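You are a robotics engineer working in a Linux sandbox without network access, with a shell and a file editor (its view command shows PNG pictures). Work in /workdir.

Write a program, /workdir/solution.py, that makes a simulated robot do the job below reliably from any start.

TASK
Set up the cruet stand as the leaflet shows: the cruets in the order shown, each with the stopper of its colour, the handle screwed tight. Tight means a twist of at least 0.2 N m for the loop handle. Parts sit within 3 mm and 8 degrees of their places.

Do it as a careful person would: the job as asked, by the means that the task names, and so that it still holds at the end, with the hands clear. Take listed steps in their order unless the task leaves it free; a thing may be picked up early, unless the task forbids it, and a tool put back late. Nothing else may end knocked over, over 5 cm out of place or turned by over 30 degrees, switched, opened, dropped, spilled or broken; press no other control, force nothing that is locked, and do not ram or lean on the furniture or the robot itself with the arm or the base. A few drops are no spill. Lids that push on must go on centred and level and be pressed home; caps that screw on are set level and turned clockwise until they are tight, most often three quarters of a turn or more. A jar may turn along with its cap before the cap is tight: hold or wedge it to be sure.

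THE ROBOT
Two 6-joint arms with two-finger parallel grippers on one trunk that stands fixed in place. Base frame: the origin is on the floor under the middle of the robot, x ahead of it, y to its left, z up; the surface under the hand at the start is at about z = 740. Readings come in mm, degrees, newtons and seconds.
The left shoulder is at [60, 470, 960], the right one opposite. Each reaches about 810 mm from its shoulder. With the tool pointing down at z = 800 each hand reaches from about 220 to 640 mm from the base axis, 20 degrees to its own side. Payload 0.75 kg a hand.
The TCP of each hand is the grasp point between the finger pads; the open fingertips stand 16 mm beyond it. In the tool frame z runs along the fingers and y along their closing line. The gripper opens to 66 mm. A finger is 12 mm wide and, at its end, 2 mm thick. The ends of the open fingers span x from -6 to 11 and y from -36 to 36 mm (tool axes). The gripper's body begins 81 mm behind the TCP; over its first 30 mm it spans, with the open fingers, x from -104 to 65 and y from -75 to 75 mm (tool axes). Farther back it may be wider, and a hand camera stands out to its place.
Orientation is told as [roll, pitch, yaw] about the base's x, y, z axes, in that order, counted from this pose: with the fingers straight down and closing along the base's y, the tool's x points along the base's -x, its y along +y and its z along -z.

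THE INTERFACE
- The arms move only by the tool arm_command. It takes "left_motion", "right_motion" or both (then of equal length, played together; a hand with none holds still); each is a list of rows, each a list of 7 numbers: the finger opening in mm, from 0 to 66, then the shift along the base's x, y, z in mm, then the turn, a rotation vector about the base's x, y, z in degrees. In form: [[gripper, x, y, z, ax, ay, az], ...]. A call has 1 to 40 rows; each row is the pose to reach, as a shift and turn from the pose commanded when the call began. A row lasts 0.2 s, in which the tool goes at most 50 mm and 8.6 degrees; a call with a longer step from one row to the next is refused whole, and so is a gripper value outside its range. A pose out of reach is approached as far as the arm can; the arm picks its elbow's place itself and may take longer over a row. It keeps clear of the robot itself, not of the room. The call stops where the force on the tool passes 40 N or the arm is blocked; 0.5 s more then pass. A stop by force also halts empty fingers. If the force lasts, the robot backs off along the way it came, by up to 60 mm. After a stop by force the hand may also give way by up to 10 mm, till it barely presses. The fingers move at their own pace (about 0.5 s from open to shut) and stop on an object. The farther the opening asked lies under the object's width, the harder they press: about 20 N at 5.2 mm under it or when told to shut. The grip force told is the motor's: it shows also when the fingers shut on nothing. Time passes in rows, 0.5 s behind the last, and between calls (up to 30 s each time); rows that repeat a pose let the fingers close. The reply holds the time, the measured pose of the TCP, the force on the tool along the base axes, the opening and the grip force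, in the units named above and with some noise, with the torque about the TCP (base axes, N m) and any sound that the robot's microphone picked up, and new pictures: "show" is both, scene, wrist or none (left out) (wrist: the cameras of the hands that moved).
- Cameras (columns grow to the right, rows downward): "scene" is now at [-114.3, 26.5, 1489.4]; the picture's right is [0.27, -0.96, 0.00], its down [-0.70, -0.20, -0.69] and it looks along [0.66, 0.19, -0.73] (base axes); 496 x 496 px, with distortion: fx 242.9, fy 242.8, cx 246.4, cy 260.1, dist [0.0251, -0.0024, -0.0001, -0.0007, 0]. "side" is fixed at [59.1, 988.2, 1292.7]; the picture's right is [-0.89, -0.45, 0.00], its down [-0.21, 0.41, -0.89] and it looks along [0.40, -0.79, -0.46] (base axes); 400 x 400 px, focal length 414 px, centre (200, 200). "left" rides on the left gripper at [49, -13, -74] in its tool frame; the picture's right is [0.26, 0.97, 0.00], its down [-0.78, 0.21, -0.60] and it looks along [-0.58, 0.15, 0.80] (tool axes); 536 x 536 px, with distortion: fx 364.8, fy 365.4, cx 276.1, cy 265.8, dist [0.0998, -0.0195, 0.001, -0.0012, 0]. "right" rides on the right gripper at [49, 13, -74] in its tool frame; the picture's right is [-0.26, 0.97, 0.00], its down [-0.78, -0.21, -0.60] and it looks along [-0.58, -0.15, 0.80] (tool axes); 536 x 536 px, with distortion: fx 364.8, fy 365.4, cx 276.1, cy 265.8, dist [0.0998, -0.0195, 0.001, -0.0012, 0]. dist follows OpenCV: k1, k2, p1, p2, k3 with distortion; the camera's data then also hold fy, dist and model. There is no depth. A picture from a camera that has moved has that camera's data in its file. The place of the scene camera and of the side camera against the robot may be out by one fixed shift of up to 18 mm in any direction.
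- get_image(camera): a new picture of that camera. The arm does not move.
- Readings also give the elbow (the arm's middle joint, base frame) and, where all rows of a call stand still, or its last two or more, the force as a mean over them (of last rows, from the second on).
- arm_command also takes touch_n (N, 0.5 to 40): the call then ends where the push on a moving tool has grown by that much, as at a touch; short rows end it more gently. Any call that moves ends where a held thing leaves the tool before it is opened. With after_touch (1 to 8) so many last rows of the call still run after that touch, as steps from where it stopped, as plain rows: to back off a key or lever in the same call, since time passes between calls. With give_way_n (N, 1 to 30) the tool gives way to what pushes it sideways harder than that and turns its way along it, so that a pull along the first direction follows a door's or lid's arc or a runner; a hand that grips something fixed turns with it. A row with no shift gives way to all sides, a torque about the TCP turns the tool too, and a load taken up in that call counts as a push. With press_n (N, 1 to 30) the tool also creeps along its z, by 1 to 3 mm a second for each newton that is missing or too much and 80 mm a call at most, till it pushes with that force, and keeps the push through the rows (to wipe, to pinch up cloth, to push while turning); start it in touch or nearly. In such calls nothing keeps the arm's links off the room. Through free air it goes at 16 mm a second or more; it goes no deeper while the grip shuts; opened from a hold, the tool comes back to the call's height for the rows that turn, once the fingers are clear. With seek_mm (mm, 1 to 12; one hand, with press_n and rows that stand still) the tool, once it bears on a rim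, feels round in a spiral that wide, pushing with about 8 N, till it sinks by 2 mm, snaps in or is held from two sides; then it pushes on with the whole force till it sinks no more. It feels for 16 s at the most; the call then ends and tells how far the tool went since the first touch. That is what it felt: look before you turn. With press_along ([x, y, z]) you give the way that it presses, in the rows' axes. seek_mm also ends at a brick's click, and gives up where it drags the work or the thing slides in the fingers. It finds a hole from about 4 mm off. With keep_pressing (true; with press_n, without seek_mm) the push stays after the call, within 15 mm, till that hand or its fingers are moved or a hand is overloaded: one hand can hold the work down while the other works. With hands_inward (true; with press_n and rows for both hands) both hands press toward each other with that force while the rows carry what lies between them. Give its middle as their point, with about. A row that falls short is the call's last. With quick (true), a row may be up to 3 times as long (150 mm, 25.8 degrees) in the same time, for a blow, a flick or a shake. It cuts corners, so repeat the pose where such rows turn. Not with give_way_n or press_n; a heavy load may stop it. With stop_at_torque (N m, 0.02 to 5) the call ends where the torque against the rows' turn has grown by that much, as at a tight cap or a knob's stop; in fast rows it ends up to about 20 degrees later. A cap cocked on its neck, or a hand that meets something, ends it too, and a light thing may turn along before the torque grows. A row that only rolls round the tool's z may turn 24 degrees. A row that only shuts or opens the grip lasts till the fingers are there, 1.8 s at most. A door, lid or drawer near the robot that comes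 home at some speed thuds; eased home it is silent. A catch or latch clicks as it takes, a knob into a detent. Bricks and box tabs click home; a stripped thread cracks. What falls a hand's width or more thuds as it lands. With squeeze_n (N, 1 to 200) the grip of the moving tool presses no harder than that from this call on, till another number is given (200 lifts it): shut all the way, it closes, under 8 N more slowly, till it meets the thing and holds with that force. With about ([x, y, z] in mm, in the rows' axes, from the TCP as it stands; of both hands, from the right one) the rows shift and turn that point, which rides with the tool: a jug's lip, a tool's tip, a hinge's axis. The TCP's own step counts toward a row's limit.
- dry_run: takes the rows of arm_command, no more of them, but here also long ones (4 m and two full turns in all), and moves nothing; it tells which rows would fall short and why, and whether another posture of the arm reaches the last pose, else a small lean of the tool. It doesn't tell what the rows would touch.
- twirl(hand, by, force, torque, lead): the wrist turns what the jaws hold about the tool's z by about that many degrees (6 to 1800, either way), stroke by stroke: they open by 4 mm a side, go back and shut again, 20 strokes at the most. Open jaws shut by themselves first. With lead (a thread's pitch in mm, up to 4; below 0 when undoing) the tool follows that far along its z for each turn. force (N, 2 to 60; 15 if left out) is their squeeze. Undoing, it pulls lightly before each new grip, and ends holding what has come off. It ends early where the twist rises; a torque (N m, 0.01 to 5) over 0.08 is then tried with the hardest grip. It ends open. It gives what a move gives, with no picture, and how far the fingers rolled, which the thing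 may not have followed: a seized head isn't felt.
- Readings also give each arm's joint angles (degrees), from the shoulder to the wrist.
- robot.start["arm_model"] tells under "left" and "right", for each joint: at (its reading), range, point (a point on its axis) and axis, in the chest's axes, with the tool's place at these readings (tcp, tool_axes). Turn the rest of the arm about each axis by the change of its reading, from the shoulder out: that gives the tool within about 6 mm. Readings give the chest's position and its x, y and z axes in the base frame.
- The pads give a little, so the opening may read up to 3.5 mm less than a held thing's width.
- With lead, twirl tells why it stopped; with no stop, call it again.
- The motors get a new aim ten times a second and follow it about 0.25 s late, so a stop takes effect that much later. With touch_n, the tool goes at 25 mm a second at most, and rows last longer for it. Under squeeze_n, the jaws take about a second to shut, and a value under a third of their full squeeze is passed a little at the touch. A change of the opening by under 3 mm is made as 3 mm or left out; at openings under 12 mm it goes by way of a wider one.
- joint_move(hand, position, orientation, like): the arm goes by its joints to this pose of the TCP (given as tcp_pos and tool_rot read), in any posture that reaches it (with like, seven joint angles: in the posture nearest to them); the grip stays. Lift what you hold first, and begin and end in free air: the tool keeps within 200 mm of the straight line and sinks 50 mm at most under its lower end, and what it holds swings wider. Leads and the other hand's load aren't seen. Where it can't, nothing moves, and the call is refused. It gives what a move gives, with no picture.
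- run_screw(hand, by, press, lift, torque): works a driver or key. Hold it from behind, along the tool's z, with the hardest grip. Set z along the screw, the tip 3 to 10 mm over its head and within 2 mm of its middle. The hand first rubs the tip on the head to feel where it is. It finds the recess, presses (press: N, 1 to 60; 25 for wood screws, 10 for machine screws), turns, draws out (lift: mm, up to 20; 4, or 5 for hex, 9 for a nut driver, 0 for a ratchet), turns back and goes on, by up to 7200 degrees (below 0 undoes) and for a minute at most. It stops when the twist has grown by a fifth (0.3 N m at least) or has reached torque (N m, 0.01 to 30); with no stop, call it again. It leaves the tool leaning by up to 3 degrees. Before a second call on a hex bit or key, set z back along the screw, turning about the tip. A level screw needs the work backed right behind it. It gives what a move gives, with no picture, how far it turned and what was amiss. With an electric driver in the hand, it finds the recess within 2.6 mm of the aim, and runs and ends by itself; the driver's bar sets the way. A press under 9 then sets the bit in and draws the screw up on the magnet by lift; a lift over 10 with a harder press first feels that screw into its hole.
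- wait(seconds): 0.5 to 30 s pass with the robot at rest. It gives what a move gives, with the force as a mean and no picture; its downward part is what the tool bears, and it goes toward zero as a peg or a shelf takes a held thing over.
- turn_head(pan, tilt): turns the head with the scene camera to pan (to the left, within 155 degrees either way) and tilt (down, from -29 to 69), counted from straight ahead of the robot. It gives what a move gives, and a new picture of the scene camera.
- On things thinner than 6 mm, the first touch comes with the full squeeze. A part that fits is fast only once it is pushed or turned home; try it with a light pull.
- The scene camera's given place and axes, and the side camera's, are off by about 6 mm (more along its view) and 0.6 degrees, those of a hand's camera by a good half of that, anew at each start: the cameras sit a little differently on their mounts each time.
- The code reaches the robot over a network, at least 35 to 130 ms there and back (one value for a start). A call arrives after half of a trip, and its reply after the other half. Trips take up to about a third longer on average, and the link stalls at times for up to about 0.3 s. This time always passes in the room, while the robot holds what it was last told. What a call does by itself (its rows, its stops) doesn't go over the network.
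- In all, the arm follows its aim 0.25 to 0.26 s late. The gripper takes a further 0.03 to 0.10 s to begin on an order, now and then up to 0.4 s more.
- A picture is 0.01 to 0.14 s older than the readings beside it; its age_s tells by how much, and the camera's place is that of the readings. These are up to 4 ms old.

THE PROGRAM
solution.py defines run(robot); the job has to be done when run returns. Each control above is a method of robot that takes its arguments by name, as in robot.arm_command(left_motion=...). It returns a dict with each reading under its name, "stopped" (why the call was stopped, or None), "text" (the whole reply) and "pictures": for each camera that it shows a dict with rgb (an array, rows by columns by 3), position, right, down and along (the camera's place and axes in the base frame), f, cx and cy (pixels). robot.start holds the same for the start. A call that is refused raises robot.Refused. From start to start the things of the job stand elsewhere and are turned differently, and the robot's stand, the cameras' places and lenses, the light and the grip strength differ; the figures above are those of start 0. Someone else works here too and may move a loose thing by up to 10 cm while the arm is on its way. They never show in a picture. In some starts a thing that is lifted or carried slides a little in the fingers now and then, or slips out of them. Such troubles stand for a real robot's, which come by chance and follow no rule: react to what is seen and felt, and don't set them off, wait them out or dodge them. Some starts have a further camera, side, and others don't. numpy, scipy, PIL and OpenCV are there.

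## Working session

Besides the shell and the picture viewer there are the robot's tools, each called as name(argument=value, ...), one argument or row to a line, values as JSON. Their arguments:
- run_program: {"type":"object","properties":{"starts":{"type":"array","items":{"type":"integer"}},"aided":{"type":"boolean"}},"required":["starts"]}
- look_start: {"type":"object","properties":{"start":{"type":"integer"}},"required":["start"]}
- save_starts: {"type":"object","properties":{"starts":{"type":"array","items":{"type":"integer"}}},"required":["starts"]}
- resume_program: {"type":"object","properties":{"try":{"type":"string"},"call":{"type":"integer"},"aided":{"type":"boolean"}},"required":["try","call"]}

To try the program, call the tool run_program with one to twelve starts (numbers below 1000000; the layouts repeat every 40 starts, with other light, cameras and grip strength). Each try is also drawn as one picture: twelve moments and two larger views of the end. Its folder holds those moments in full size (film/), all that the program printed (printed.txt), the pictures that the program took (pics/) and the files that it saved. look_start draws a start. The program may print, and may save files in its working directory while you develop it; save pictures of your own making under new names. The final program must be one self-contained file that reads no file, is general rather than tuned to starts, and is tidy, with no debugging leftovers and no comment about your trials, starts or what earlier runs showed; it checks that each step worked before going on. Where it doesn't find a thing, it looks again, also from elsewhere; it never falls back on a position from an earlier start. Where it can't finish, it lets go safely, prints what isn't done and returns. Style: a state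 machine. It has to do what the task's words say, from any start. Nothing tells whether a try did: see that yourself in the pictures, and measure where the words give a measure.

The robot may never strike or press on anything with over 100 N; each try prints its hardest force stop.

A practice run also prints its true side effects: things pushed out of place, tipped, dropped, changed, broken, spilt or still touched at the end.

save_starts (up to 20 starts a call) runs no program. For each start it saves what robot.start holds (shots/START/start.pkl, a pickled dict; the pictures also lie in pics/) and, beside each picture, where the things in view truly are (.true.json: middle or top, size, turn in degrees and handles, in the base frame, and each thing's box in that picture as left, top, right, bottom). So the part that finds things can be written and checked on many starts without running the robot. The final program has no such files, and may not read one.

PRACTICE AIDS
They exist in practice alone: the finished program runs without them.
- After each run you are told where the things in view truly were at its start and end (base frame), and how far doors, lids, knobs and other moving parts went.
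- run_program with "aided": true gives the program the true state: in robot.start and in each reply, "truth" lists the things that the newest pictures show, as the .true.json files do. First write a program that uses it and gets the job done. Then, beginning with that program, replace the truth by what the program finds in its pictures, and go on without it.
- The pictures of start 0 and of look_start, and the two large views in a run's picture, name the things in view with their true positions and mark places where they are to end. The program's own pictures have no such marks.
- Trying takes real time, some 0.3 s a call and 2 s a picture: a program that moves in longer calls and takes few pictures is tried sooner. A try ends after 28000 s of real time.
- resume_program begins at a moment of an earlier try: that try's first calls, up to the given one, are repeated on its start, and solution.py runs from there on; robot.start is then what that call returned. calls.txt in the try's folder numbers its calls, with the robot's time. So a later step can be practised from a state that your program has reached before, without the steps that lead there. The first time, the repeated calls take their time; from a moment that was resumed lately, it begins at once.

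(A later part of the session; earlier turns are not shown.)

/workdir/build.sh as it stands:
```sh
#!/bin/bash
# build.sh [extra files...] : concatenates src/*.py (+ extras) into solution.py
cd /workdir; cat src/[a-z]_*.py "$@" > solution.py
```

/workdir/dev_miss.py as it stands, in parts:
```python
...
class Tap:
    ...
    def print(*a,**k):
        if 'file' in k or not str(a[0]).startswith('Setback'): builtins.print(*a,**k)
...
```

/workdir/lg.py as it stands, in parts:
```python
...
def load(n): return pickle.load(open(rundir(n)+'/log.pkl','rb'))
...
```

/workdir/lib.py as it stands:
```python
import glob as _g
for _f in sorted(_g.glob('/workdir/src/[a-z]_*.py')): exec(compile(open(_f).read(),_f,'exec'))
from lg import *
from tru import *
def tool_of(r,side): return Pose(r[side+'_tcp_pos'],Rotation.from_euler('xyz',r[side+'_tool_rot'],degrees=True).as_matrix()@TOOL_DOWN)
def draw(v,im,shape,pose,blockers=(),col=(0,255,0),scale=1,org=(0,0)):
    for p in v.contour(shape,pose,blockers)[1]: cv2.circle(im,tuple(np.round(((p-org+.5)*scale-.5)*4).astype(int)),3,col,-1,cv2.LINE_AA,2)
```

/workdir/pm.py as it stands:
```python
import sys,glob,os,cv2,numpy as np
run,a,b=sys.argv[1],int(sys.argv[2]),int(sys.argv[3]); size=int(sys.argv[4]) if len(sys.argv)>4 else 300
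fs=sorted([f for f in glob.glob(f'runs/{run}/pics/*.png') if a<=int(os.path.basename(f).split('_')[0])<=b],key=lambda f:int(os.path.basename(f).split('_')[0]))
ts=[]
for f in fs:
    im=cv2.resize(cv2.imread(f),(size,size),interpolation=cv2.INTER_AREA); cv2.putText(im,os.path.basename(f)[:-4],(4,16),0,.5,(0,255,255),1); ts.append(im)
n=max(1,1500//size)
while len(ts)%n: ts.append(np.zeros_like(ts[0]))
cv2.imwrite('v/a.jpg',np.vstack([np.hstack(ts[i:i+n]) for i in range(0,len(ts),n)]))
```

```bash
cd /workdir; cat src/e_arm.py src/f_world.py
```

```text
# ---------------------------------------------------------------- moving an arm

REVERSAL = np.array([0.05, 0.1, 1.0, 0.03, 0.03, 0.03])  # over so many degrees a joint's friction turns round


class Setback(Exception):
    """A step did not work out; the job looks again and goes on."""


class Arm:
    """One arm. Its joints read wrong by an offset, and by a small part that holds only near one posture."""

    def __init__(self, robot, side):
        self.robot, self.side, self.chain = robot, side, Chain(side)
        self.read(robot.start)
        self.offset, self.local, self.anchor = np.zeros(6), np.zeros(6), self.reading
        self.relax()
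        self.opening, self.held = 66.0, None
        self.mount = find_mount(robot.start["pictures"][side], self.pose, self.width)

    def read(self, reply):
        """Takes in a reply. The tool's pose gives the joint angles more finely than they are told."""
        turn = Rotation.from_euler("xyz", reply[self.side + "_tool_rot"], degrees=True).as_matrix()
        coarse = np.array(reply[self.side + "_joint angles"])[[0, 1, 3, 4, 5, 6]]
        fine = self.chain.inverse(Pose(reply[self.side + "_tcp_pos"], turn @ TOOL_DOWN), coarse)
        self.reading = coarse if fine is None or abs(fine - coarse).max() > 0.5 else fine
        self.reply, self.width = reply, reply[self.side + "_gripper_width"]
        self.moment = np.array(reply[self.side + "_moment"])

    def memory(self, reading):
        return np.exp(-abs(reading - self.anchor).max() / 30)

    def corrected(self, reading):
        return reading + self.offset + self.local * self.memory(reading)

    @property
    def angles(self):
        return self.corrected(self.reading)

    @property
    def pose(self):
        return self.chain.forward(self.angles)

    @property
    def wound(self):
        """How far the last joint is turned clockwise."""
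        return self.chain.sign * self.angles[5]

    def lead(self, angles, way):
        """By how much the commands lead the joints against friction and weight; way is 1 forward, -1 backward."""
        points, _, pose = self.chain.links(angles)
        masses = np.array([points[2], points[3], points[3] + 110 * pose.axis]) - points[0]
        weight = masses @ direction(self.chain.sign * angles[0]) @ [0.5, 0.4, 1.0]
        backward = np.array([-0.15, -0.3 - 0.0026 * weight, -0.62, -0.2, -0.34, -0.08])
        forward = np.array([0.15, -0.1, 0.03, 0.17, 0.24, 0.16])
        return (forward + backward + way * (forward - backward)) / 2

    def play(self, rows, **options):
        """One call of arm_command. Tells why it was stopped, if it was."""
        try:
            self.read(self.robot.arm_command(**{self.side + "_motion": rows}, **options))
        except self.robot.Refused as refusal:
            raise Setback("a move was refused: %s" % refusal) from refusal
        return self.reply["stopped"]

    def follow(self, path, **options):
        """Plays true joint angles, a row each. Tells why it was stopped, if it was."""
        error, previous, surplus = self.angles - self.reading, self.angles, self.surplus
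        poses = [self.chain.forward(self.command)]
        for angles in path:
            step, previous = angles - previous, angles
            way = np.clip(self.way + step / REVERSAL, -1, 1)
            self.way, surplus = way, surplus * np.exp(-abs(step) / 8) * (way * self.way >= 0)
            self.command = angles - error + self.lead(angles, self.way) + surplus
            last, pose = poses[-1], self.chain.forward(self.command)
            parts = int(max(norm(pose.p - last.p) / 48, last.angle_to(pose) / 8.3)) + 1
            poses += [last.toward(pose, part / parts) for part in range(1, parts + 1)]
        for first in range(0, len(poses) - 1, 40):
            rows = [[float(v) for v in (self.opening, *(pose.p - poses[first].p), *rotvec(pose.R @ poses[first].R.T))]
                    for pose in poses[first + 1:first + 41]]
            if self.play(rows, **options):
                break
        self.surplus = np.clip(self.command - self.reading - self.lead(self.angles, self.way), -2, 2)
        stopped = self.reply["stopped"]
        if stopped or "press_n" in options:
            self.relax()
        return stopped

    def solve(self, pose, near=None):
        angles = self.chain.inverse(pose, self.angles if near is None else near)
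        if angles is None:
            raise Setback("a pose is out of reach")
        return angles

    def line(self, target, step):
        """Joint angles along the straight way to a pose, slowing toward its end."""
        start, path = self.pose, [self.angles]
        count = int(max(norm(target.p - start.p) / step, start.angle_to(target) / 6)) + 2
        for share in 1 - (1 - np.arange(1, count + 1) / count) ** 1.5:
            path.append(self.solve(start.toward(target, share), path[-1]))
        return path[1:]

    def run(self, path):
        stopped = self.follow(path)
        if stopped:
            raise Setback("the %s arm was stopped: %s" % (self.side, stopped))
        if norm(self.chain.forward(path[-1]).p - self.pose.p) > 30:
            self.relax()
            raise Setback("the %s arm did not get there" % self.side)

    def go(self, target, step=25):
        self.run(self.line(target, step))

    def arc(self, goal, bulge=np.zeros(3)):
        """Joint angles on the way to these, all joints in step, with the middle shifted by bulge. None out of reach."""
        start, path = self.angles, []
        length = norm(self.chain.forward(goal).p - self.pose.p) + 2 * norm(bulge)
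        count = int(max(length / 32, abs(goal - start).max() / 5.5)) + 3
        for phase in np.pi * np.arange(1, count + 1) / count:
            angles = start + (goal - start) * (1 - np.cos(phase)) / 2
            if bulge.any():
                angles = self.chain.inverse(self.chain.forward(angles).shifted(bulge * np.sin(phase)), angles)
                if angles is None or angles[4] < 12 or ((angles < JOINT_LOW + 4) | (angles > JOINT_HIGH - 4)).any():
                    return None
            path.append(angles)
        return path

    def roll(self, angle, step):
        """Joint angles that turn the tool clockwise about its own axis by the last joint alone."""
        shares = np.linspace(0, 1, int(abs(angle) / step) + 1)[1:]
        return [self.angles + [0, 0, 0, 0, 0, self.chain.sign * angle * share] for share in shares]

    def carrying(self, point, shift, level=False):
        """Joint angles that shift a point of the tool by the large joints alone, since the wrist sticks and slips.

        A level shift leaves the height free and spares the shoulder, which has the most play."""
        angles, goal = self.angles, self.pose(point) + shift
        joints, ways = ([0, 2], [0, 1]) if level else ([0, 1, 2], [0, 1, 2])
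        for _ in range(3):
            points, axes, pose = self.chain.links(angles)
            rates = np.radians(np.cross(axes, pose(point) - points))[np.ix_(joints, ways)]
            miss = (goal - pose(point))[ways]
            angles[joints] += np.linalg.solve(rates @ rates.T + 0.01 * np.eye(len(joints)), rates @ miss)
        return angles

    def sinking(self, point, depth):
        """Joint angles that lower a point of the tool with the wrist at rest, so that the point strays the least."""
        return [self.carrying(point, -way * UP) for way in np.linspace(0, depth, 7)[1:]]

    def settle(self, target, point=(0, 0, 0), within=0.6, height_within=2.5, leeway=0.0, tries=8):
        """Works a point of the tool to where it is when the tool has the target pose, always coming from above.

        Each time it has sunk too far, it starts again from higher up, and may end higher by leeway."""
        for _ in range(2):
            if self.pose.angle_to(target) > 1.5:
                self.run([self.solve(target)] * 2)
        sunk = 0
        for _ in range(tries):
            miss = target(point) - self.pose(point)
            if miss[2] > height_within:
                self.run([self.carrying(point, miss + min(12 + 7 * sunk, 26) * UP)] * 2)
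                miss, sunk = target(point) - self.pose(point), sunk + 1
            level = -height_within - sunk * leeway < miss[2] < height_within
            if level and norm(miss[:2]) < within:
                break
            share = 0.8 if self.way[1] > 0 else 0.45  # a shoulder that turns round runs on by some millimetres
            self.run([self.carrying(point, miss * [1, 1, share], level)] * 2)

    def relax(self):
        """Sets the command to where the arm is, so that it neither pushes nor springs."""
        position, turn, like = (self.reply[self.side + key] for key in ("_tcp_pos", "_tool_rot", "_joint angles"))
        self.command, self.way, self.surplus = self.reading, np.zeros(6), np.zeros(6)
        with contextlib.suppress(self.robot.Refused):
            self.read(self.robot.joint_move(hand=self.side, position=position, orientation=turn, like=like))

    def feel_for_hole(self):
        """Feels round with the held thing until it sinks in."""
        self.relax()
        self.play([[self.opening, 0, 0, 0, 0, 0, 0]] * 3, press_n=8, seek_mm=5)
        self.relax()

    def set_opening(self, opening):
        self.opening = opening
        self.follow([self.angles] * 3)

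    def take_picture(self):
        stopped = self.follow([self.angles], show="wrist")
        return Shot(self, (self.robot.get_image(camera=self.side) if stopped else self.reply)["pictures"][self.side])


class Shot(View):
    """A picture of a hand's camera. Its pose follows what is learnt of the arm's errors, also later on."""

    def __init__(self, arm, picture):
        super().__init__(picture)
        self.arm, self.reading, self.width = arm, arm.reading, arm.width
        self.tints, self.verdicts, self.shows_stand = None, {}, False
        self.locate()

    def locate(self):
        self.angles = self.arm.corrected(self.reading)
        self.tool = self.arm.chain.forward(self.angles)
        self.pose = self.tool @ self.arm.mount


# ---------------------------------------------------------------- what is known of the things and the arms' errors

JOINT_OFFSETS = np.array([0.8, 0.8, 0.9, 2.5, 1.3, 1.5])
LOCAL_ERRORS = np.array([0.12, 0.2, 0.2, 0.25, 0.25, 0.3])


class Thing:
    """A part of the set. It has a pose while it is known to rest somewhere, and a grip while a hand holds it."""

    def __init__(self, kind, colour=None):
        self.kind, self.colour, self.shape = kind, colour, SHAPES[kind]
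        self.name = "%s %s" % (colour, kind) if colour else kind
        self.pose = self.grip = None
        self.seated, self.false_places, self.failed_holds = False, [], collections.Counter()

    @property
    def middle(self):
        return self.pose(self.shape.middle)


class World:
    """A Kalman filter over the poses of the things and the joint errors of both arms."""

    def __init__(self, arms, things):
        self.arms, self.things = arms, things
        self.block = {arm: np.arange(12) + 12 * k for k, arm in enumerate(arms)}
        self.block.update({thing: np.arange(6) + 12 * len(arms) + 6 * k for k, thing in enumerate(things)})
        arm_errors = np.tile(np.r_[JOINT_OFFSETS, LOCAL_ERRORS], len(arms))
        self.covariance = np.diag(np.r_[arm_errors, np.ones(6 * len(things))] ** 2)

    def put(self, thing, pose, covariance):
        block = self.block[thing]
        self.covariance[block], self.covariance[:, block] = 0, 0
        self.covariance[np.ix_(block, block)] = covariance
        thing.pose = pose

    def loosen(self, things, shift, turn, height=0.0):
        """These things may have slid together over the table."""
        rates = np.zeros((len(self.covariance), 3))
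        for thing in things:
            x, y, _ = np.radians(turn) * (thing.middle - things[0].pose.p)
            rates[self.block[thing][[0, 1, 5]]] = [[shift, 0, -y], [0, shift, x], [0, 0, turn]]
            self.covariance[self.block[thing][2], self.block[thing][2]] += height ** 2
        self.covariance += rates @ rates.T

    def enter(self, shot):
        """Turns to a picture: what was learnt of the arm's local error elsewhere fades."""
        arm = shot.arm
        block, kept = self.block[arm][6:], arm.memory(shot.reading)
        self.covariance[block] *= kept
        self.covariance[:, block] *= kept
        self.covariance[block, block] += (1 - kept ** 2) * LOCAL_ERRORS ** 2
        arm.local, arm.anchor = arm.local * kept, shot.reading
        shot.locate()

    def rates(self, shot, thing):
        """How each error moves the thing as the camera sees it."""
        points, axes, _ = shot.arm.chain.links(shot.angles)
        joints = np.r_[np.radians(np.cross(axes, thing.middle - points)).T, axes.T]
        rates = np.zeros((6, len(self.covariance)))
        rates[:, self.block[shot.arm]], rates[:, self.block[thing]] = np.tile(-joints, 2), np.eye(6)
        return rates

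    def doubt(self, shot, thing):
        rates = self.rates(shot, thing)
        return rates @ self.covariance @ rates.T + spread(0.5, 0.5)

    def range_of_search(self, shot, thing):
        return 3 * np.sqrt(np.linalg.eigvalsh(self.doubt(shot, thing)[:3, :3])[-1])

    def learn(self, shot, thing, sighting):
        """Takes a sighting in, unless it is at odds with what is known."""
        sight = sighting.pose(thing.shape.middle) - shot.pose.p
        noise = np.linalg.inv(sighting.information + np.linalg.inv(spread(30, 30)))
        miss = pose_change(thing.pose, sighting.pose, thing.shape) + noise @ sighting.pull
        noise += spread(0.15 + 0.001 * norm(sight), 0.5)
        noise[:3, :3] += np.outer(sight, sight) * (0.008 + 0.4 / thing.shape.area ** 0.5 * norm(sight) / 200) ** 2
        rates = self.rates(shot, thing)
        weight = np.linalg.inv(rates @ self.covariance @ rates.T + noise)
        if miss @ weight @ miss > 30:
            return False
        gain = self.covariance @ rates.T @ weight
        change = gain @ miss
        self.covariance -= gain @ rates @ self.covariance
        self.covariance = (self.covariance + self.covariance.T) / 2
        for arm in self.arms:
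            arm.offset, arm.local = arm.offset + change[self.block[arm][:6]], arm.local + change[self.block[arm][6:]]
        for each in self.things:
            if each.pose:
                each.pose = changed_pose(each.pose, change[self.block[each]], each.shape)
        shot.locate()
        return True

    def blockers(self, shot, *apart):
        """The fingers and all things, but for those named, as (shape, pose) pairs."""
        placed = [(thing.shape, thing.pose) for thing in self.things if thing.pose and thing not in apart]
        held = [(thing.shape, shot.tool @ thing.grip) for thing in [shot.arm.held] if thing and thing not in apart]
        return [(make_fingers(shot.width, 0.6), shot.tool)] + held + placed

    def sight(self, shot, thing):
        """Fits a thing near where it is thought to be."""
        blockers = self.blockers(shot, thing)
        pose = shot.slide(thing.shape, thing.pose, self.range_of_search(shot, thing), blockers)
        return shot.fit(thing.shape, thing.pose, self.doubt(shot, thing), blockers, pose)
```

```bash
cd /workdir; ls runs/047_start801/pics | grep png | tr '\n' ' ' | cut -c1-1200; echo; for d in runs/04[3-7]_start* runs/03[89]_start*; do n=$(grep -c "left the tool\|slipped" $d/printed.txt); [ $n -gt 0 ] && echo $d $n; done; ls -la --time-style=full-iso runs/047_start801/pics | tail -2;  ls -la --time-style=full-iso runs/047_start810/pics | tail -2; ls -la --time-style=full-iso runs/047_start8*/printed.txt
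```

```text
000_left.png 000_right.png 000_scene.png 000_side.png 006_left.png 009_left.png 011_left.png 014_left.png 016_left.png 019_right.png 021_right.png 024_right.png 026_right.png 029_right.png 032_left.png 034_left.png 038_left.png 055_left.png 062_left.png 066_left.png 068_left.png 072_left.png 075_left.png 079_left.png 081_left.png 086_left.png 091_left.png 096_left.png 099_left.png 110_left.png 116_left.png 120_left.png 122_left.png 125_left.png 132_left.png 137_left.png 139_left.png 146_left.png 151_left.png 155_left.png 157_left.png 160_left.png 166_left.png 173_left.png 176_left.png 178_left.png 180_left.png 182_left.png 184_left.png 187_right.png 189_right.png 191_right.png 193_right.png 195_right.png 198_left.png 200_left.png 202_left.png 204_left.png 206_left.png 210_right.png 212_right.png 214_right.png 216_right.png 219_right.png 222_left.png 224_left.png 226_left.png 229_left.png 231_left.png 233_right.png 235_right.png 237_right.png 239_right.png 242_right.png 244_left.png 246_left.png 248_left.png 250_left.png 252_left.png 255_right.png 257_right.png 259_right.png 261_right.png 263_right.png 265_left.png 268_left.png 270_left.png 272_left.png 274_left.png 277_right.png 27

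runs/043_start497 1
runs/043_start506 1
runs/043_start512 1
runs/043_start527 1
runs/046_start696 1
runs/046_start702 1
runs/047_start800 2
runs/047_start801 1
runs/047_start810 2
runs/047_start817 1
runs/038_start131 1
runs/038_start132 1
runs/038_start138 1
runs/038_start139 1
runs/038_start142 1
-rw-r--r-- 1 agent agent    276 1970-01-01 00:00:00.000000000 +0000 374_right.json
-rw-r--r-- 1 agent agent 423808 1970-01-01 00:00:00.000000000 +0000 374_right.png
-rw-r--r-- 1 agent agent    276 1970-01-01 00:00:00.000000000 +0000 373_right.json
-rw-r--r-- 1 agent agent 411037 1970-01-01 00:00:00.000000000 +0000 373_right.png
-rw-r--r-- 1 agent agent 340 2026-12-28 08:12:19.649503097 +0000 runs/047_start800/printed.txt
-rw-r--r-- 1 agent agent 138 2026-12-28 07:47:15.218714876 +0000 runs/047_start801/printed.txt
-rw-r--r-- 1 agent agent  64 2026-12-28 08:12:13.437502800 +0000 runs/047_start802/printed.txt
-rw-r--r-- 1 agent agent 100 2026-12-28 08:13:59.053507849 +0000 runs/047_start804/printed.txt
-rw-r--r-- 1 agent agent 105 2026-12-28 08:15:22.569511841 +0000 runs/047_start805/printed.txt
-rw-r--r-- 1 agent agent  64 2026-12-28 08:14:11.789508458 +0000 runs/047_start807/printed.txt
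-rw-r--r-- 1 agent agent  64 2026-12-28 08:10:26.181497672 +0000 runs/047_start808/printed.txt
-rw-r--r-- 1 agent agent 320 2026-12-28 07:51:05.029442162 +0000 runs/047_start810/printed.txt
-rw-r--r-- 1 agent agent  64 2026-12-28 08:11:50.517501704 +0000 runs/047_start812/printed.txt
-rw-r--r-- 1 agent agent  64 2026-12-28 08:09:37.661495353 +0000 runs/047_start813/printed.txt
-rw-r--r-- 1 agent agent 105 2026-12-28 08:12:09.297502602 +0000 runs/047_start815/printed.txt
-rw-r--r-- 1 agent agent 241 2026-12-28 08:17:29.629517916 +0000 runs/047_start817/printed.txt
```

```bash
cd /workdir; python3 pm.py 047_start801 140 180 300; cp v/a.jpg v/b.jpg; python3 pm.py 047_start810 194 252 300; python3 - <<'E'
import json,glob
for run,ns in (('047_start801',[151,155,157,160,166,173]),('047_start810',[145,148,151,161,169,226,231,236,238,241,244,252])):
    for n in ns:
        f=glob.glob(f'runs/{run}/pics/{n:03d}_*.json')[0]; d=json.load(open(f)); print(run,f[-14:],[round(x) for x in d['position']],[round(x,2) for x in d['along']])
E
free -g; nproc
```

```text
047_start801 /151_left.json [491, 210, 933] [0.72, 0.55, -0.42]
047_start801 /155_left.json [380, -33, 959] [0.38, -0.9, -0.22]
047_start801 /157_left.json [379, -34, 897] [0.38, -0.9, -0.22]
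047_start801 /160_left.json [377, -33, 855] [0.39, -0.89, -0.22]
047_start801 /166_left.json [377, -30, 888] [0.4, -0.89, -0.24]
047_start801 /173_left.json [375, -28, 1016] [0.39, -0.88, -0.27]
047_start810 /145_left.json [491, 257, 1004] [0.65, -0.05, -0.76]
047_start810 /148_left.json [492, 256, 942] [0.65, -0.05, -0.76]
047_start810 /151_left.json [490, 255, 900] [0.66, -0.03, -0.75]
047_start810 /161_left.json [491, 254, 937] [0.65, -0.04, -0.76]
047_start810 /169_left.json [492, 255, 1058] [0.64, -0.05, -0.77]
047_start810 /226_left.json [456, 246, 879] [0.2, -0.95, -0.25]
047_start810 /231_left.json [454, 246, 923] [0.19, -0.95, -0.26]
047_start810 236_right.json [308, -220, 957] [0.34, -0.91, -0.26]
047_start810 238_right.json [306, -218, 896] [0.34, -0.9, -0.25]
047_start810 241_right.json [309, -221, 855] [0.33, -0.91, -0.24]
047_start810 244_right.json [307, -221, 888] [0.33, -0.91, -0.24]
047_start810 252_right.json [306, -220, 1011] [0.32, -0.91, -0.25]
               total        used        free      shared  buff/cache   available
Mem:               3           0           3           0           0           3
Swap:              0           0           0
2
```

View /workdir/v/b.jpg

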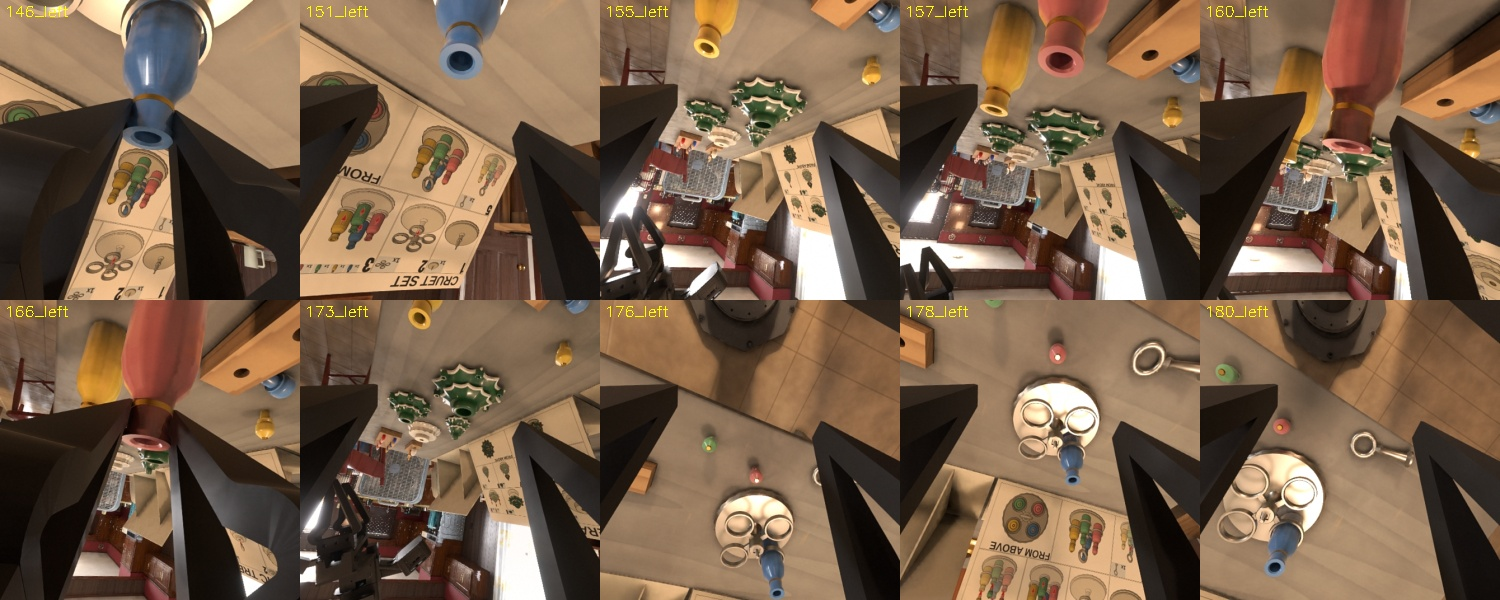

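View /workdir/v/a.jpg

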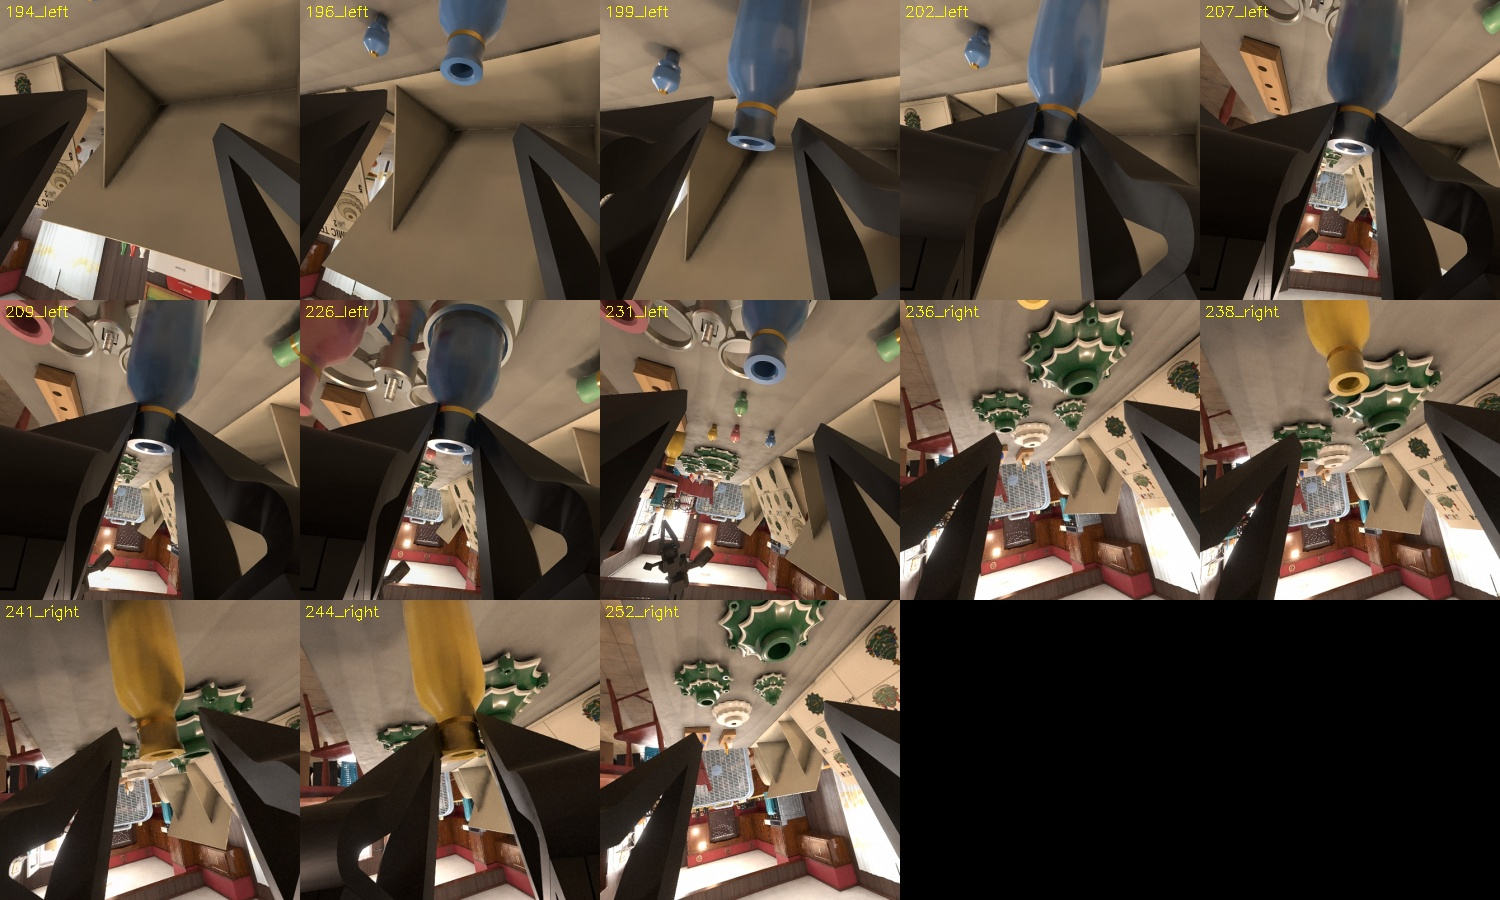

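```bash
cd /workdir; cat dev.py; cat tr.sh sm.sh; cat vw.py | head -50; (dmesg 2>/dev/null | tail -5); cat /sys/fs/cgroup/memory.events 2>/dev/null; ./build.sh dev.py
```

```text
import pickle, time, traceback
np.set_printoptions(suppress=True,precision=1,linewidth=200)
TN={'stand':'cruet stand','frame':'ring frame','handle':'loop handle','block':'drilled stopper block'}
def fmt(x):
    if isinstance(x,Thing): return x.name
    if isinstance(x,(float,np.floating)): return '%.2f'%x
    if isinstance(x,tuple): return '('+' '.join(map(fmt,x))+')'
    return str(x)[:70]
class Tap:
    def __init__(s,robot): s.robot=robot; s.start=robot.start; s.Refused=robot.Refused; s.n=0; s.pics=0; s.clock=0; s.calls=[]; s.truth={t['name']:t for t in robot.start.get('truth',[])}
    def __getattr__(s,n):
        def f(**k):
            r=getattr(s.robot,n)(**k); s.n+=1; s.pics+=len(r.get('pictures') or {}); s.clock=r['clock']
            s.truth.update({t['name']:t for t in r.get('truth',[])})
            s.calls.append((n,k,{a:b for a,b in r.items() if a not in('pictures',)}))
            return r
        return f
def run(robot):
    for side in('left','right'):
        if side not in robot.start.get('pictures',{}): robot.start['pictures']=dict(robot.start.get('pictures',{}),**robot.get_image(camera=side)['pictures'])
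    tap=Tap(robot); out=open('trace.txt','w'); views=[]; t0=time.time()
    def say(*a): print('%d/%d'%(tap.n,tap.pics),*map(fmt,a),file=out,flush=True)
    def tr(t):
        x=tap.truth.get(TN.get(t.kind,t.name)); return x and 'T%s y%s t%s z%s'%([int(v) for v in x['centre'][:2]],int(x['yaw']),x['tilt'],int(x['foot_top_z'][0]))
    class J(Job):
        def step(s,name,state):
            m=s.move; s.name=name
            if s.name=='approach': say('== MOVE',m.thing,m.arm.side,m.grasp.pitch,m.spin,'cost',m.cost,'from',m.thing.middle,'lying' if is_lying(m.thing.pose) else '','to',m.destination and m.destination.p,m.destination and is_lying(m.destination),tr(m.thing))
            elif s.name!='choose': say('--',s.name,tr(m.thing) if m else '')
            if name=='grip': say('   grip',m.thing,s.arm.pose.inverse()(m.tool().p))
            try: return state(s)
            except Setback as e: say('!! SETBACK',e); raise
            except Exception: say('!! CRASH'); print(traceback.format_exc(),file=out); s.crashes=getattr(s,'crashes',0)+1; s.setbacks+=10*(s.crashes>2); print('CRASH',traceback.format_exc()[-150:]); raise
            finally:
                if s.name in('insert','set_down','slide','tighten'): say('   after',tr(m.thing),m.thing.pose and m.thing.middle,m.thing.seated,'stand',tr(s.stand),s.stand.pose and (s.stand.pose.p,heading(s.stand.pose.R[:,0])))
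        def press_down(s,*a):
            t=s.arm.held; off=lambda:(s.arm.pose@t.grip).p-s.seat(t).p
            b=off() if s.name=='insert' else None
            Job.press_down(s,*a)
            if b is not None: say('   press',t,b,off())
        def turn_handle(s,*a,**k):
            r=Job.turn_handle(s,*a,**k); say('   turn',s.turned,bool(r),s.twist(),s.arm.width); return r
    for name in 'survey choose study_post approach withdraw grip slide carry set_down insert screw regrip tighten inspect recover finish'.split():
        setattr(J,name,lambda s,name=name:s.step(name,getattr(Job,name)))
    def wrap_(cls,name,after):
        f=getattr(cls,name)
        def g(*a,**k):
            before=[(x.pose,x.grip) for x in a if isinstance(x,Thing)]; r=f(*a,**k); after(r,before,*a); return r
        setattr(cls,name,g)
    wrap_(Scene,'find',lambda r,b,sc,t,shots:say('   find',t,r and (t.pose.p,is_lying(t.pose))))
    wrap_(Scene,'seek',lambda r,b,sc,shot,t:say('   sought' if t.pose else '   lost',t))
    wrap_(Scene,'follow',lambda r,b,sc,shot,t:r is False and norm(t.middle-shot.pose.p)<300 and say('   missed',t))
    wrap_(Scene,'follow_held',lambda r,b,sc,shot:r or say('   missed held',shot.arm.held))
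    wrap_(Scene,'check_stance',lambda r,b,sc,shot,t:b[0][0] is not t.pose and say('   stance',t,angle_between(t.pose.axis,UP),t.pose.p))
    wrap_(Arm,'feel_for_hole',lambda r,b,arm:say('   felt',arm.pose.p))
    global print
    import builtins
    def print(*a,**k):
        if 'file' in k or not str(a[0]).startswith('Setback'): builtins.print(*a,**k)
    job=J(tap); say('mounts',*[a.mount.p for a in job.arms])
    take=Arm.take_picture
    def take_picture(arm):
        shot=take(arm); shot.index=tap.n; shot.cam={k:v for k,v in arm.reply['pictures'][arm.side].items() if k!='rgb'}; return shot
    Arm.take_picture=take_picture
    obs=job.scene.observe
    def observe(shot):
        obs(shot); P=lambda p:(p.p,p.R); h=shot.arm.held
        views.append(dict(n=shot.index,tag=job.name,side=shot.arm.side,pic=shot.cam,q=shot.reading,mount=P(shot.arm.mount),table=job.scene.table_colour[shot.arm],cam=P(shot.pose),tool=P(shot.tool),w=shot.width,held=h and h.name,truth=dict(tap.truth),
            poses={t.name:P(t.pose or shot.tool@t.grip) for t in job.scene.things if t.pose or t is h}))
    job.scene.observe=observe
    try: job.run()
    except Exception: traceback.print_exc(); say(traceback.format_exc()[-300:])
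    finally:
        sc=job.scene; pickle.dump(dict(views=views,calls=tap.calls,maps=(sc.clutter,sc.on_table,sc.leaflets,sc.wall)),open('log.pkl','wb'))
        print('calls',tap.n,'pics',tap.pics,'clock',round(tap.clock),'real',round(time.time()-t0),'moves',job.moves,'surveys',job.surveys)
#!/bin/bash
# tr.sh RUN from to : trace lines between two call numbers
awk -F'[/ ]' -v a=${2:-0} -v b=${3:-99999} '$1>=a && $1<=b' runs/$1/trace.txt | cut -c1-${W:-190}
#!/bin/bash
# sm.sh RUNPREFIX : the notable lines of each trace
for d in runs/$1_*; do echo "#### $d"; grep -E "SETBACK|CRASH|lost|sought|felt|-- withdraw|-- survey" $d/trace.txt | tail -n +2 | cut -c1-${W:-130}; done
from lib import *
import sys,os
def LOG(run):
    G=pickle.load(open('/workdir/runs/%s/log.pkl'%run,'rb')); fs=sorted([f for f in glob.glob('/workdir/runs/%s/pics/*.png'%run) if not os.path.basename(f).startswith('000')],key=lambda f:int(os.path.basename(f).split('_')[0]))
    ns=[i for i,(n,k,r) in enumerate(G['calls'],1) if k.get('show')]; assert len(ns)==len(fs),(len(ns),len(fs))
    G['file']=dict(zip(ns,fs)); G['by']={d['n']:d for d in G['views']}; return G
def picture(G,d): return dict(d['pic'],rgb=cv2.imread(G['file'][d['n']])[...,::-1].copy())
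def mkview(G,d): return View(picture(G,d),Pose(*d['cam']))
def overlay(G,d,size=536,marks=True):
    v=mkview(G,d); im=gam(v.rgb[...,::-1].copy(),.8); sc=size/536; im=cv2.resize(im,None,fx=sc,fy=sc,interpolation=cv2.INTER_CUBIC if sc>1 else cv2.INTER_AREA)
    items=[(SHAPES[k.split()[-1]],Pose(*p)) for k,p in d['poses'].items()]; F=(make_fingers(d['w'],.6),Pose(*d['tool']))
    if marks:
        for s,p in items: draw(v,im,s,p,[F]+[o for o in items if o[1] is not p],scale=sc)
    return im
def rebuild(G,d,prev=None):
    """A Scene and Shot as at view d, with the poses of view prev (default d)."""
    arm=Arm.__new__(Arm); arm.side=d['side']; arm.chain=Chain(arm.side); arm.mount=Pose(*d['mount']); arm.reading=arm.anchor=d['q']; arm.width=d['w']; arm.local=np.zeros(6); arm.held=None
    arm.offset=arm.chain.inverse(Pose(*d['tool']),d['q'])-d['q']
    things={}
    for k,p in (prev or d)['poses'].items():
        w=k.split(); t=things[k]=Thing(w[-1],w[0] if len(w)>1 else None); t.pose=Pose(*p)
    sc=Scene([arm],list(things.values())); sc.table_colour[arm]=d['table']; sc.wall=G['maps'][3]; sc.clutter,sc.on_table,sc.leaflets=G['maps'][:3]
    sc.covariance[:6,:6]*=.02
    for t in things.values(): sc.rest(t,t.pose,1.5,2)
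    shot=Shot(arm,picture(G,d))
    if d['held']: t=arm.held=things[d['held']]; t.grip=shot.tool.inverse()@Pose(*d['poses'][d['held']]); t.pose=None
    return sc,shot,things
if __name__=='__main__':
    G=LOG(sys.argv[1]); a,b=int(sys.argv[2]),int(sys.argv[3]); size=int(sys.argv[4]) if len(sys.argv)>4 else 450
    ds=[d for d in G['views'] if a<=d['n']<=b]
    mont([overlay(G,d,size,len(sys.argv)<=5) for d in ds],'v/a.jpg',min(len(ds),max(1,1400//size)),None,['%d %s'%(d['n'],d['tag']) for d in ds])
```

run_program(
  starts=[801,810],
  aided=true,
)

```text
start 801: the program ran to its end; ended at 1050 s after 592 calls; force stops 0; side effects: none; picture: runs/048_start801/film.png
truly, at the start (base frame, mm): cruet stand middle [568.0, 199.0, 778.0], turned 105.0 degrees; ring frame middle [553.0, 413.0, 751.0], turned -153.0 degrees; pink cruet middle [415.0, -117.0, 785.0], turned -141.0 degrees; pink stopper middle [429.0, 179.0, 759.0], turned 169.0 degrees; green cruet middle [658.0, -130.0, 785.0], turned 110.0 degrees; green stopper middle [405.0, 93.0, 759.0], turned -111.0 degrees; yellow cruet middle [398.0, -206.0, 785.0], turned 20.0 degrees; yellow stopper middle [608.0, -201.0, 759.0], turned -135.0 degrees; blue cruet middle [571.0, 53.0, 785.0], turned 170.0 degrees; blue stopper middle [554.0, -150.0, 750.0], turned -91.0 degrees; loop handle middle [385.0, 323.0, 749.0], turned 15.0 degrees; drilled stopper block middle [502.0, -73.0, 752.0], turned -89.0 degrees; large tree tier middle [550.0, -390.0, 770.0], turned -79.0 degrees
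truly, at the end (base frame, mm): cruet stand middle [535.0, 225.0, 778.0], turned 105.0 degrees; ring frame middle [535.0, 225.0, 793.0], turned -166.0 degrees; pink cruet middle [495.0, 248.0, 801.0], turned -39.0 degrees; pink stopper middle [495.0, 248.0, 851.0], turned 94.0 degrees; green cruet middle [510.0, 186.0, 801.0], turned 109.0 degrees; green stopper middle [510.0, 185.0, 851.0], turned -156.0 degrees; yellow cruet middle [574.0, 201.0, 801.0], turned 21.0 degrees; yellow stopper middle [574.0, 201.0, 851.0], turned -158.0 degrees; blue cruet middle [558.0, 265.0, 801.0], turned 145.0 degrees; blue stopper middle [559.0, 265.0, 851.0], turned 165.0 degrees; loop handle middle [535.0, 225.0, 855.0], turned -176.0 degrees; medium tree tier middle [460.0, -550.0, 769.0], turned -79.0 degrees; large tree tier middle [550.0, -390.0, 770.0], turned -79.0 degrees; pointed tree top middle [610.0, -550.0, 771.0], turned -79.0 degrees
The handle took a twist of 0.43 N m.
The cruet stand is set up.
calls 592 pics 140 clock 1050 real 766 moves 19 surveys 1

start 810: the program ran to its end; ended at 1145 s after 647 calls; force stops 0; side effects: none; picture: runs/048_start810/film.png
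truly, at the start (base frame, mm): cruet stand middle [477.0, 71.0, 778.0], turned -3.0 degrees; ring frame middle [403.0, 295.0, 751.0], turned -60.0 degrees; pink cruet middle [321.0, 65.0, 785.0], turned 75.0 degrees; pink stopper middle [478.0, -170.0, 759.0], turned 86.0 degrees; green cruet middle [546.0, 247.0, 785.0], turned 114.0 degrees; green stopper middle [470.0, -40.0, 759.0], turned 141.0 degrees; yellow cruet middle [341.0, -302.0, 785.0], turned -5.0 degrees; yellow stopper middle [430.0, -195.0, 759.0], turned 78.0 degrees; blue cruet middle [535.0, -50.0, 785.0], turned 114.0 degrees; blue stopper middle [554.0, -157.0, 759.0], turned -127.0 degrees; loop handle middle [293.0, 269.0, 749.0], turned -153.0 degrees; drilled stopper block middle [345.0, -125.0, 752.0], turned -90.0 degrees; cruet leaflet middle [712.0, 333.0, 873.0], turned -90.0 degrees; large tree tier middle [450.0, -440.0, 770.0], turned -79.0 degrees
truly, at the end (base frame, mm): cruet stand middle [425.0, 129.0, 778.0], turned -5.0 degrees; ring frame middle [425.0, 129.0, 793.0], turned -97.0 degrees; pink cruet middle [397.0, 166.0, 801.0], turned 87.0 degrees; pink stopper middle [397.0, 166.0, 851.0], turned 56.0 degrees; green cruet middle [389.0, 100.0, 801.0], turned 98.0 degrees; green stopper middle [389.0, 100.0, 851.0], turned 154.0 degrees; yellow cruet middle [454.0, 93.0, 801.0], turned 129.0 degrees; yellow stopper middle [454.0, 92.0, 851.0], turned 29.0 degrees; blue cruet middle [462.0, 157.0, 801.0], turned 71.0 degrees; blue stopper middle [462.0, 157.0, 851.0], turned -32.0 degrees; loop handle middle [425.0, 129.0, 855.0], turned 171.0 degrees; large tree tier middle [450.0, -440.0, 770.0], turned -79.0 degrees; medium tree tier middle [360.0, -600.0,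 769.0], turned -79.0 degrees; pointed tree top middle [510.0, -600.0, 771.0], turned -79.0 degrees; cruet leaflet middle [712.0, 333.0, 873.0], turned -90.0 degrees; drilled stopper block middle [345.0, -125.0, 752.0], turned -90.0 degrees
The handle took a twist of 0.37 N m.
The cruet stand is set up.
calls 647 pics 143 clock 1144 real 816 moves 19 surveys 1
```

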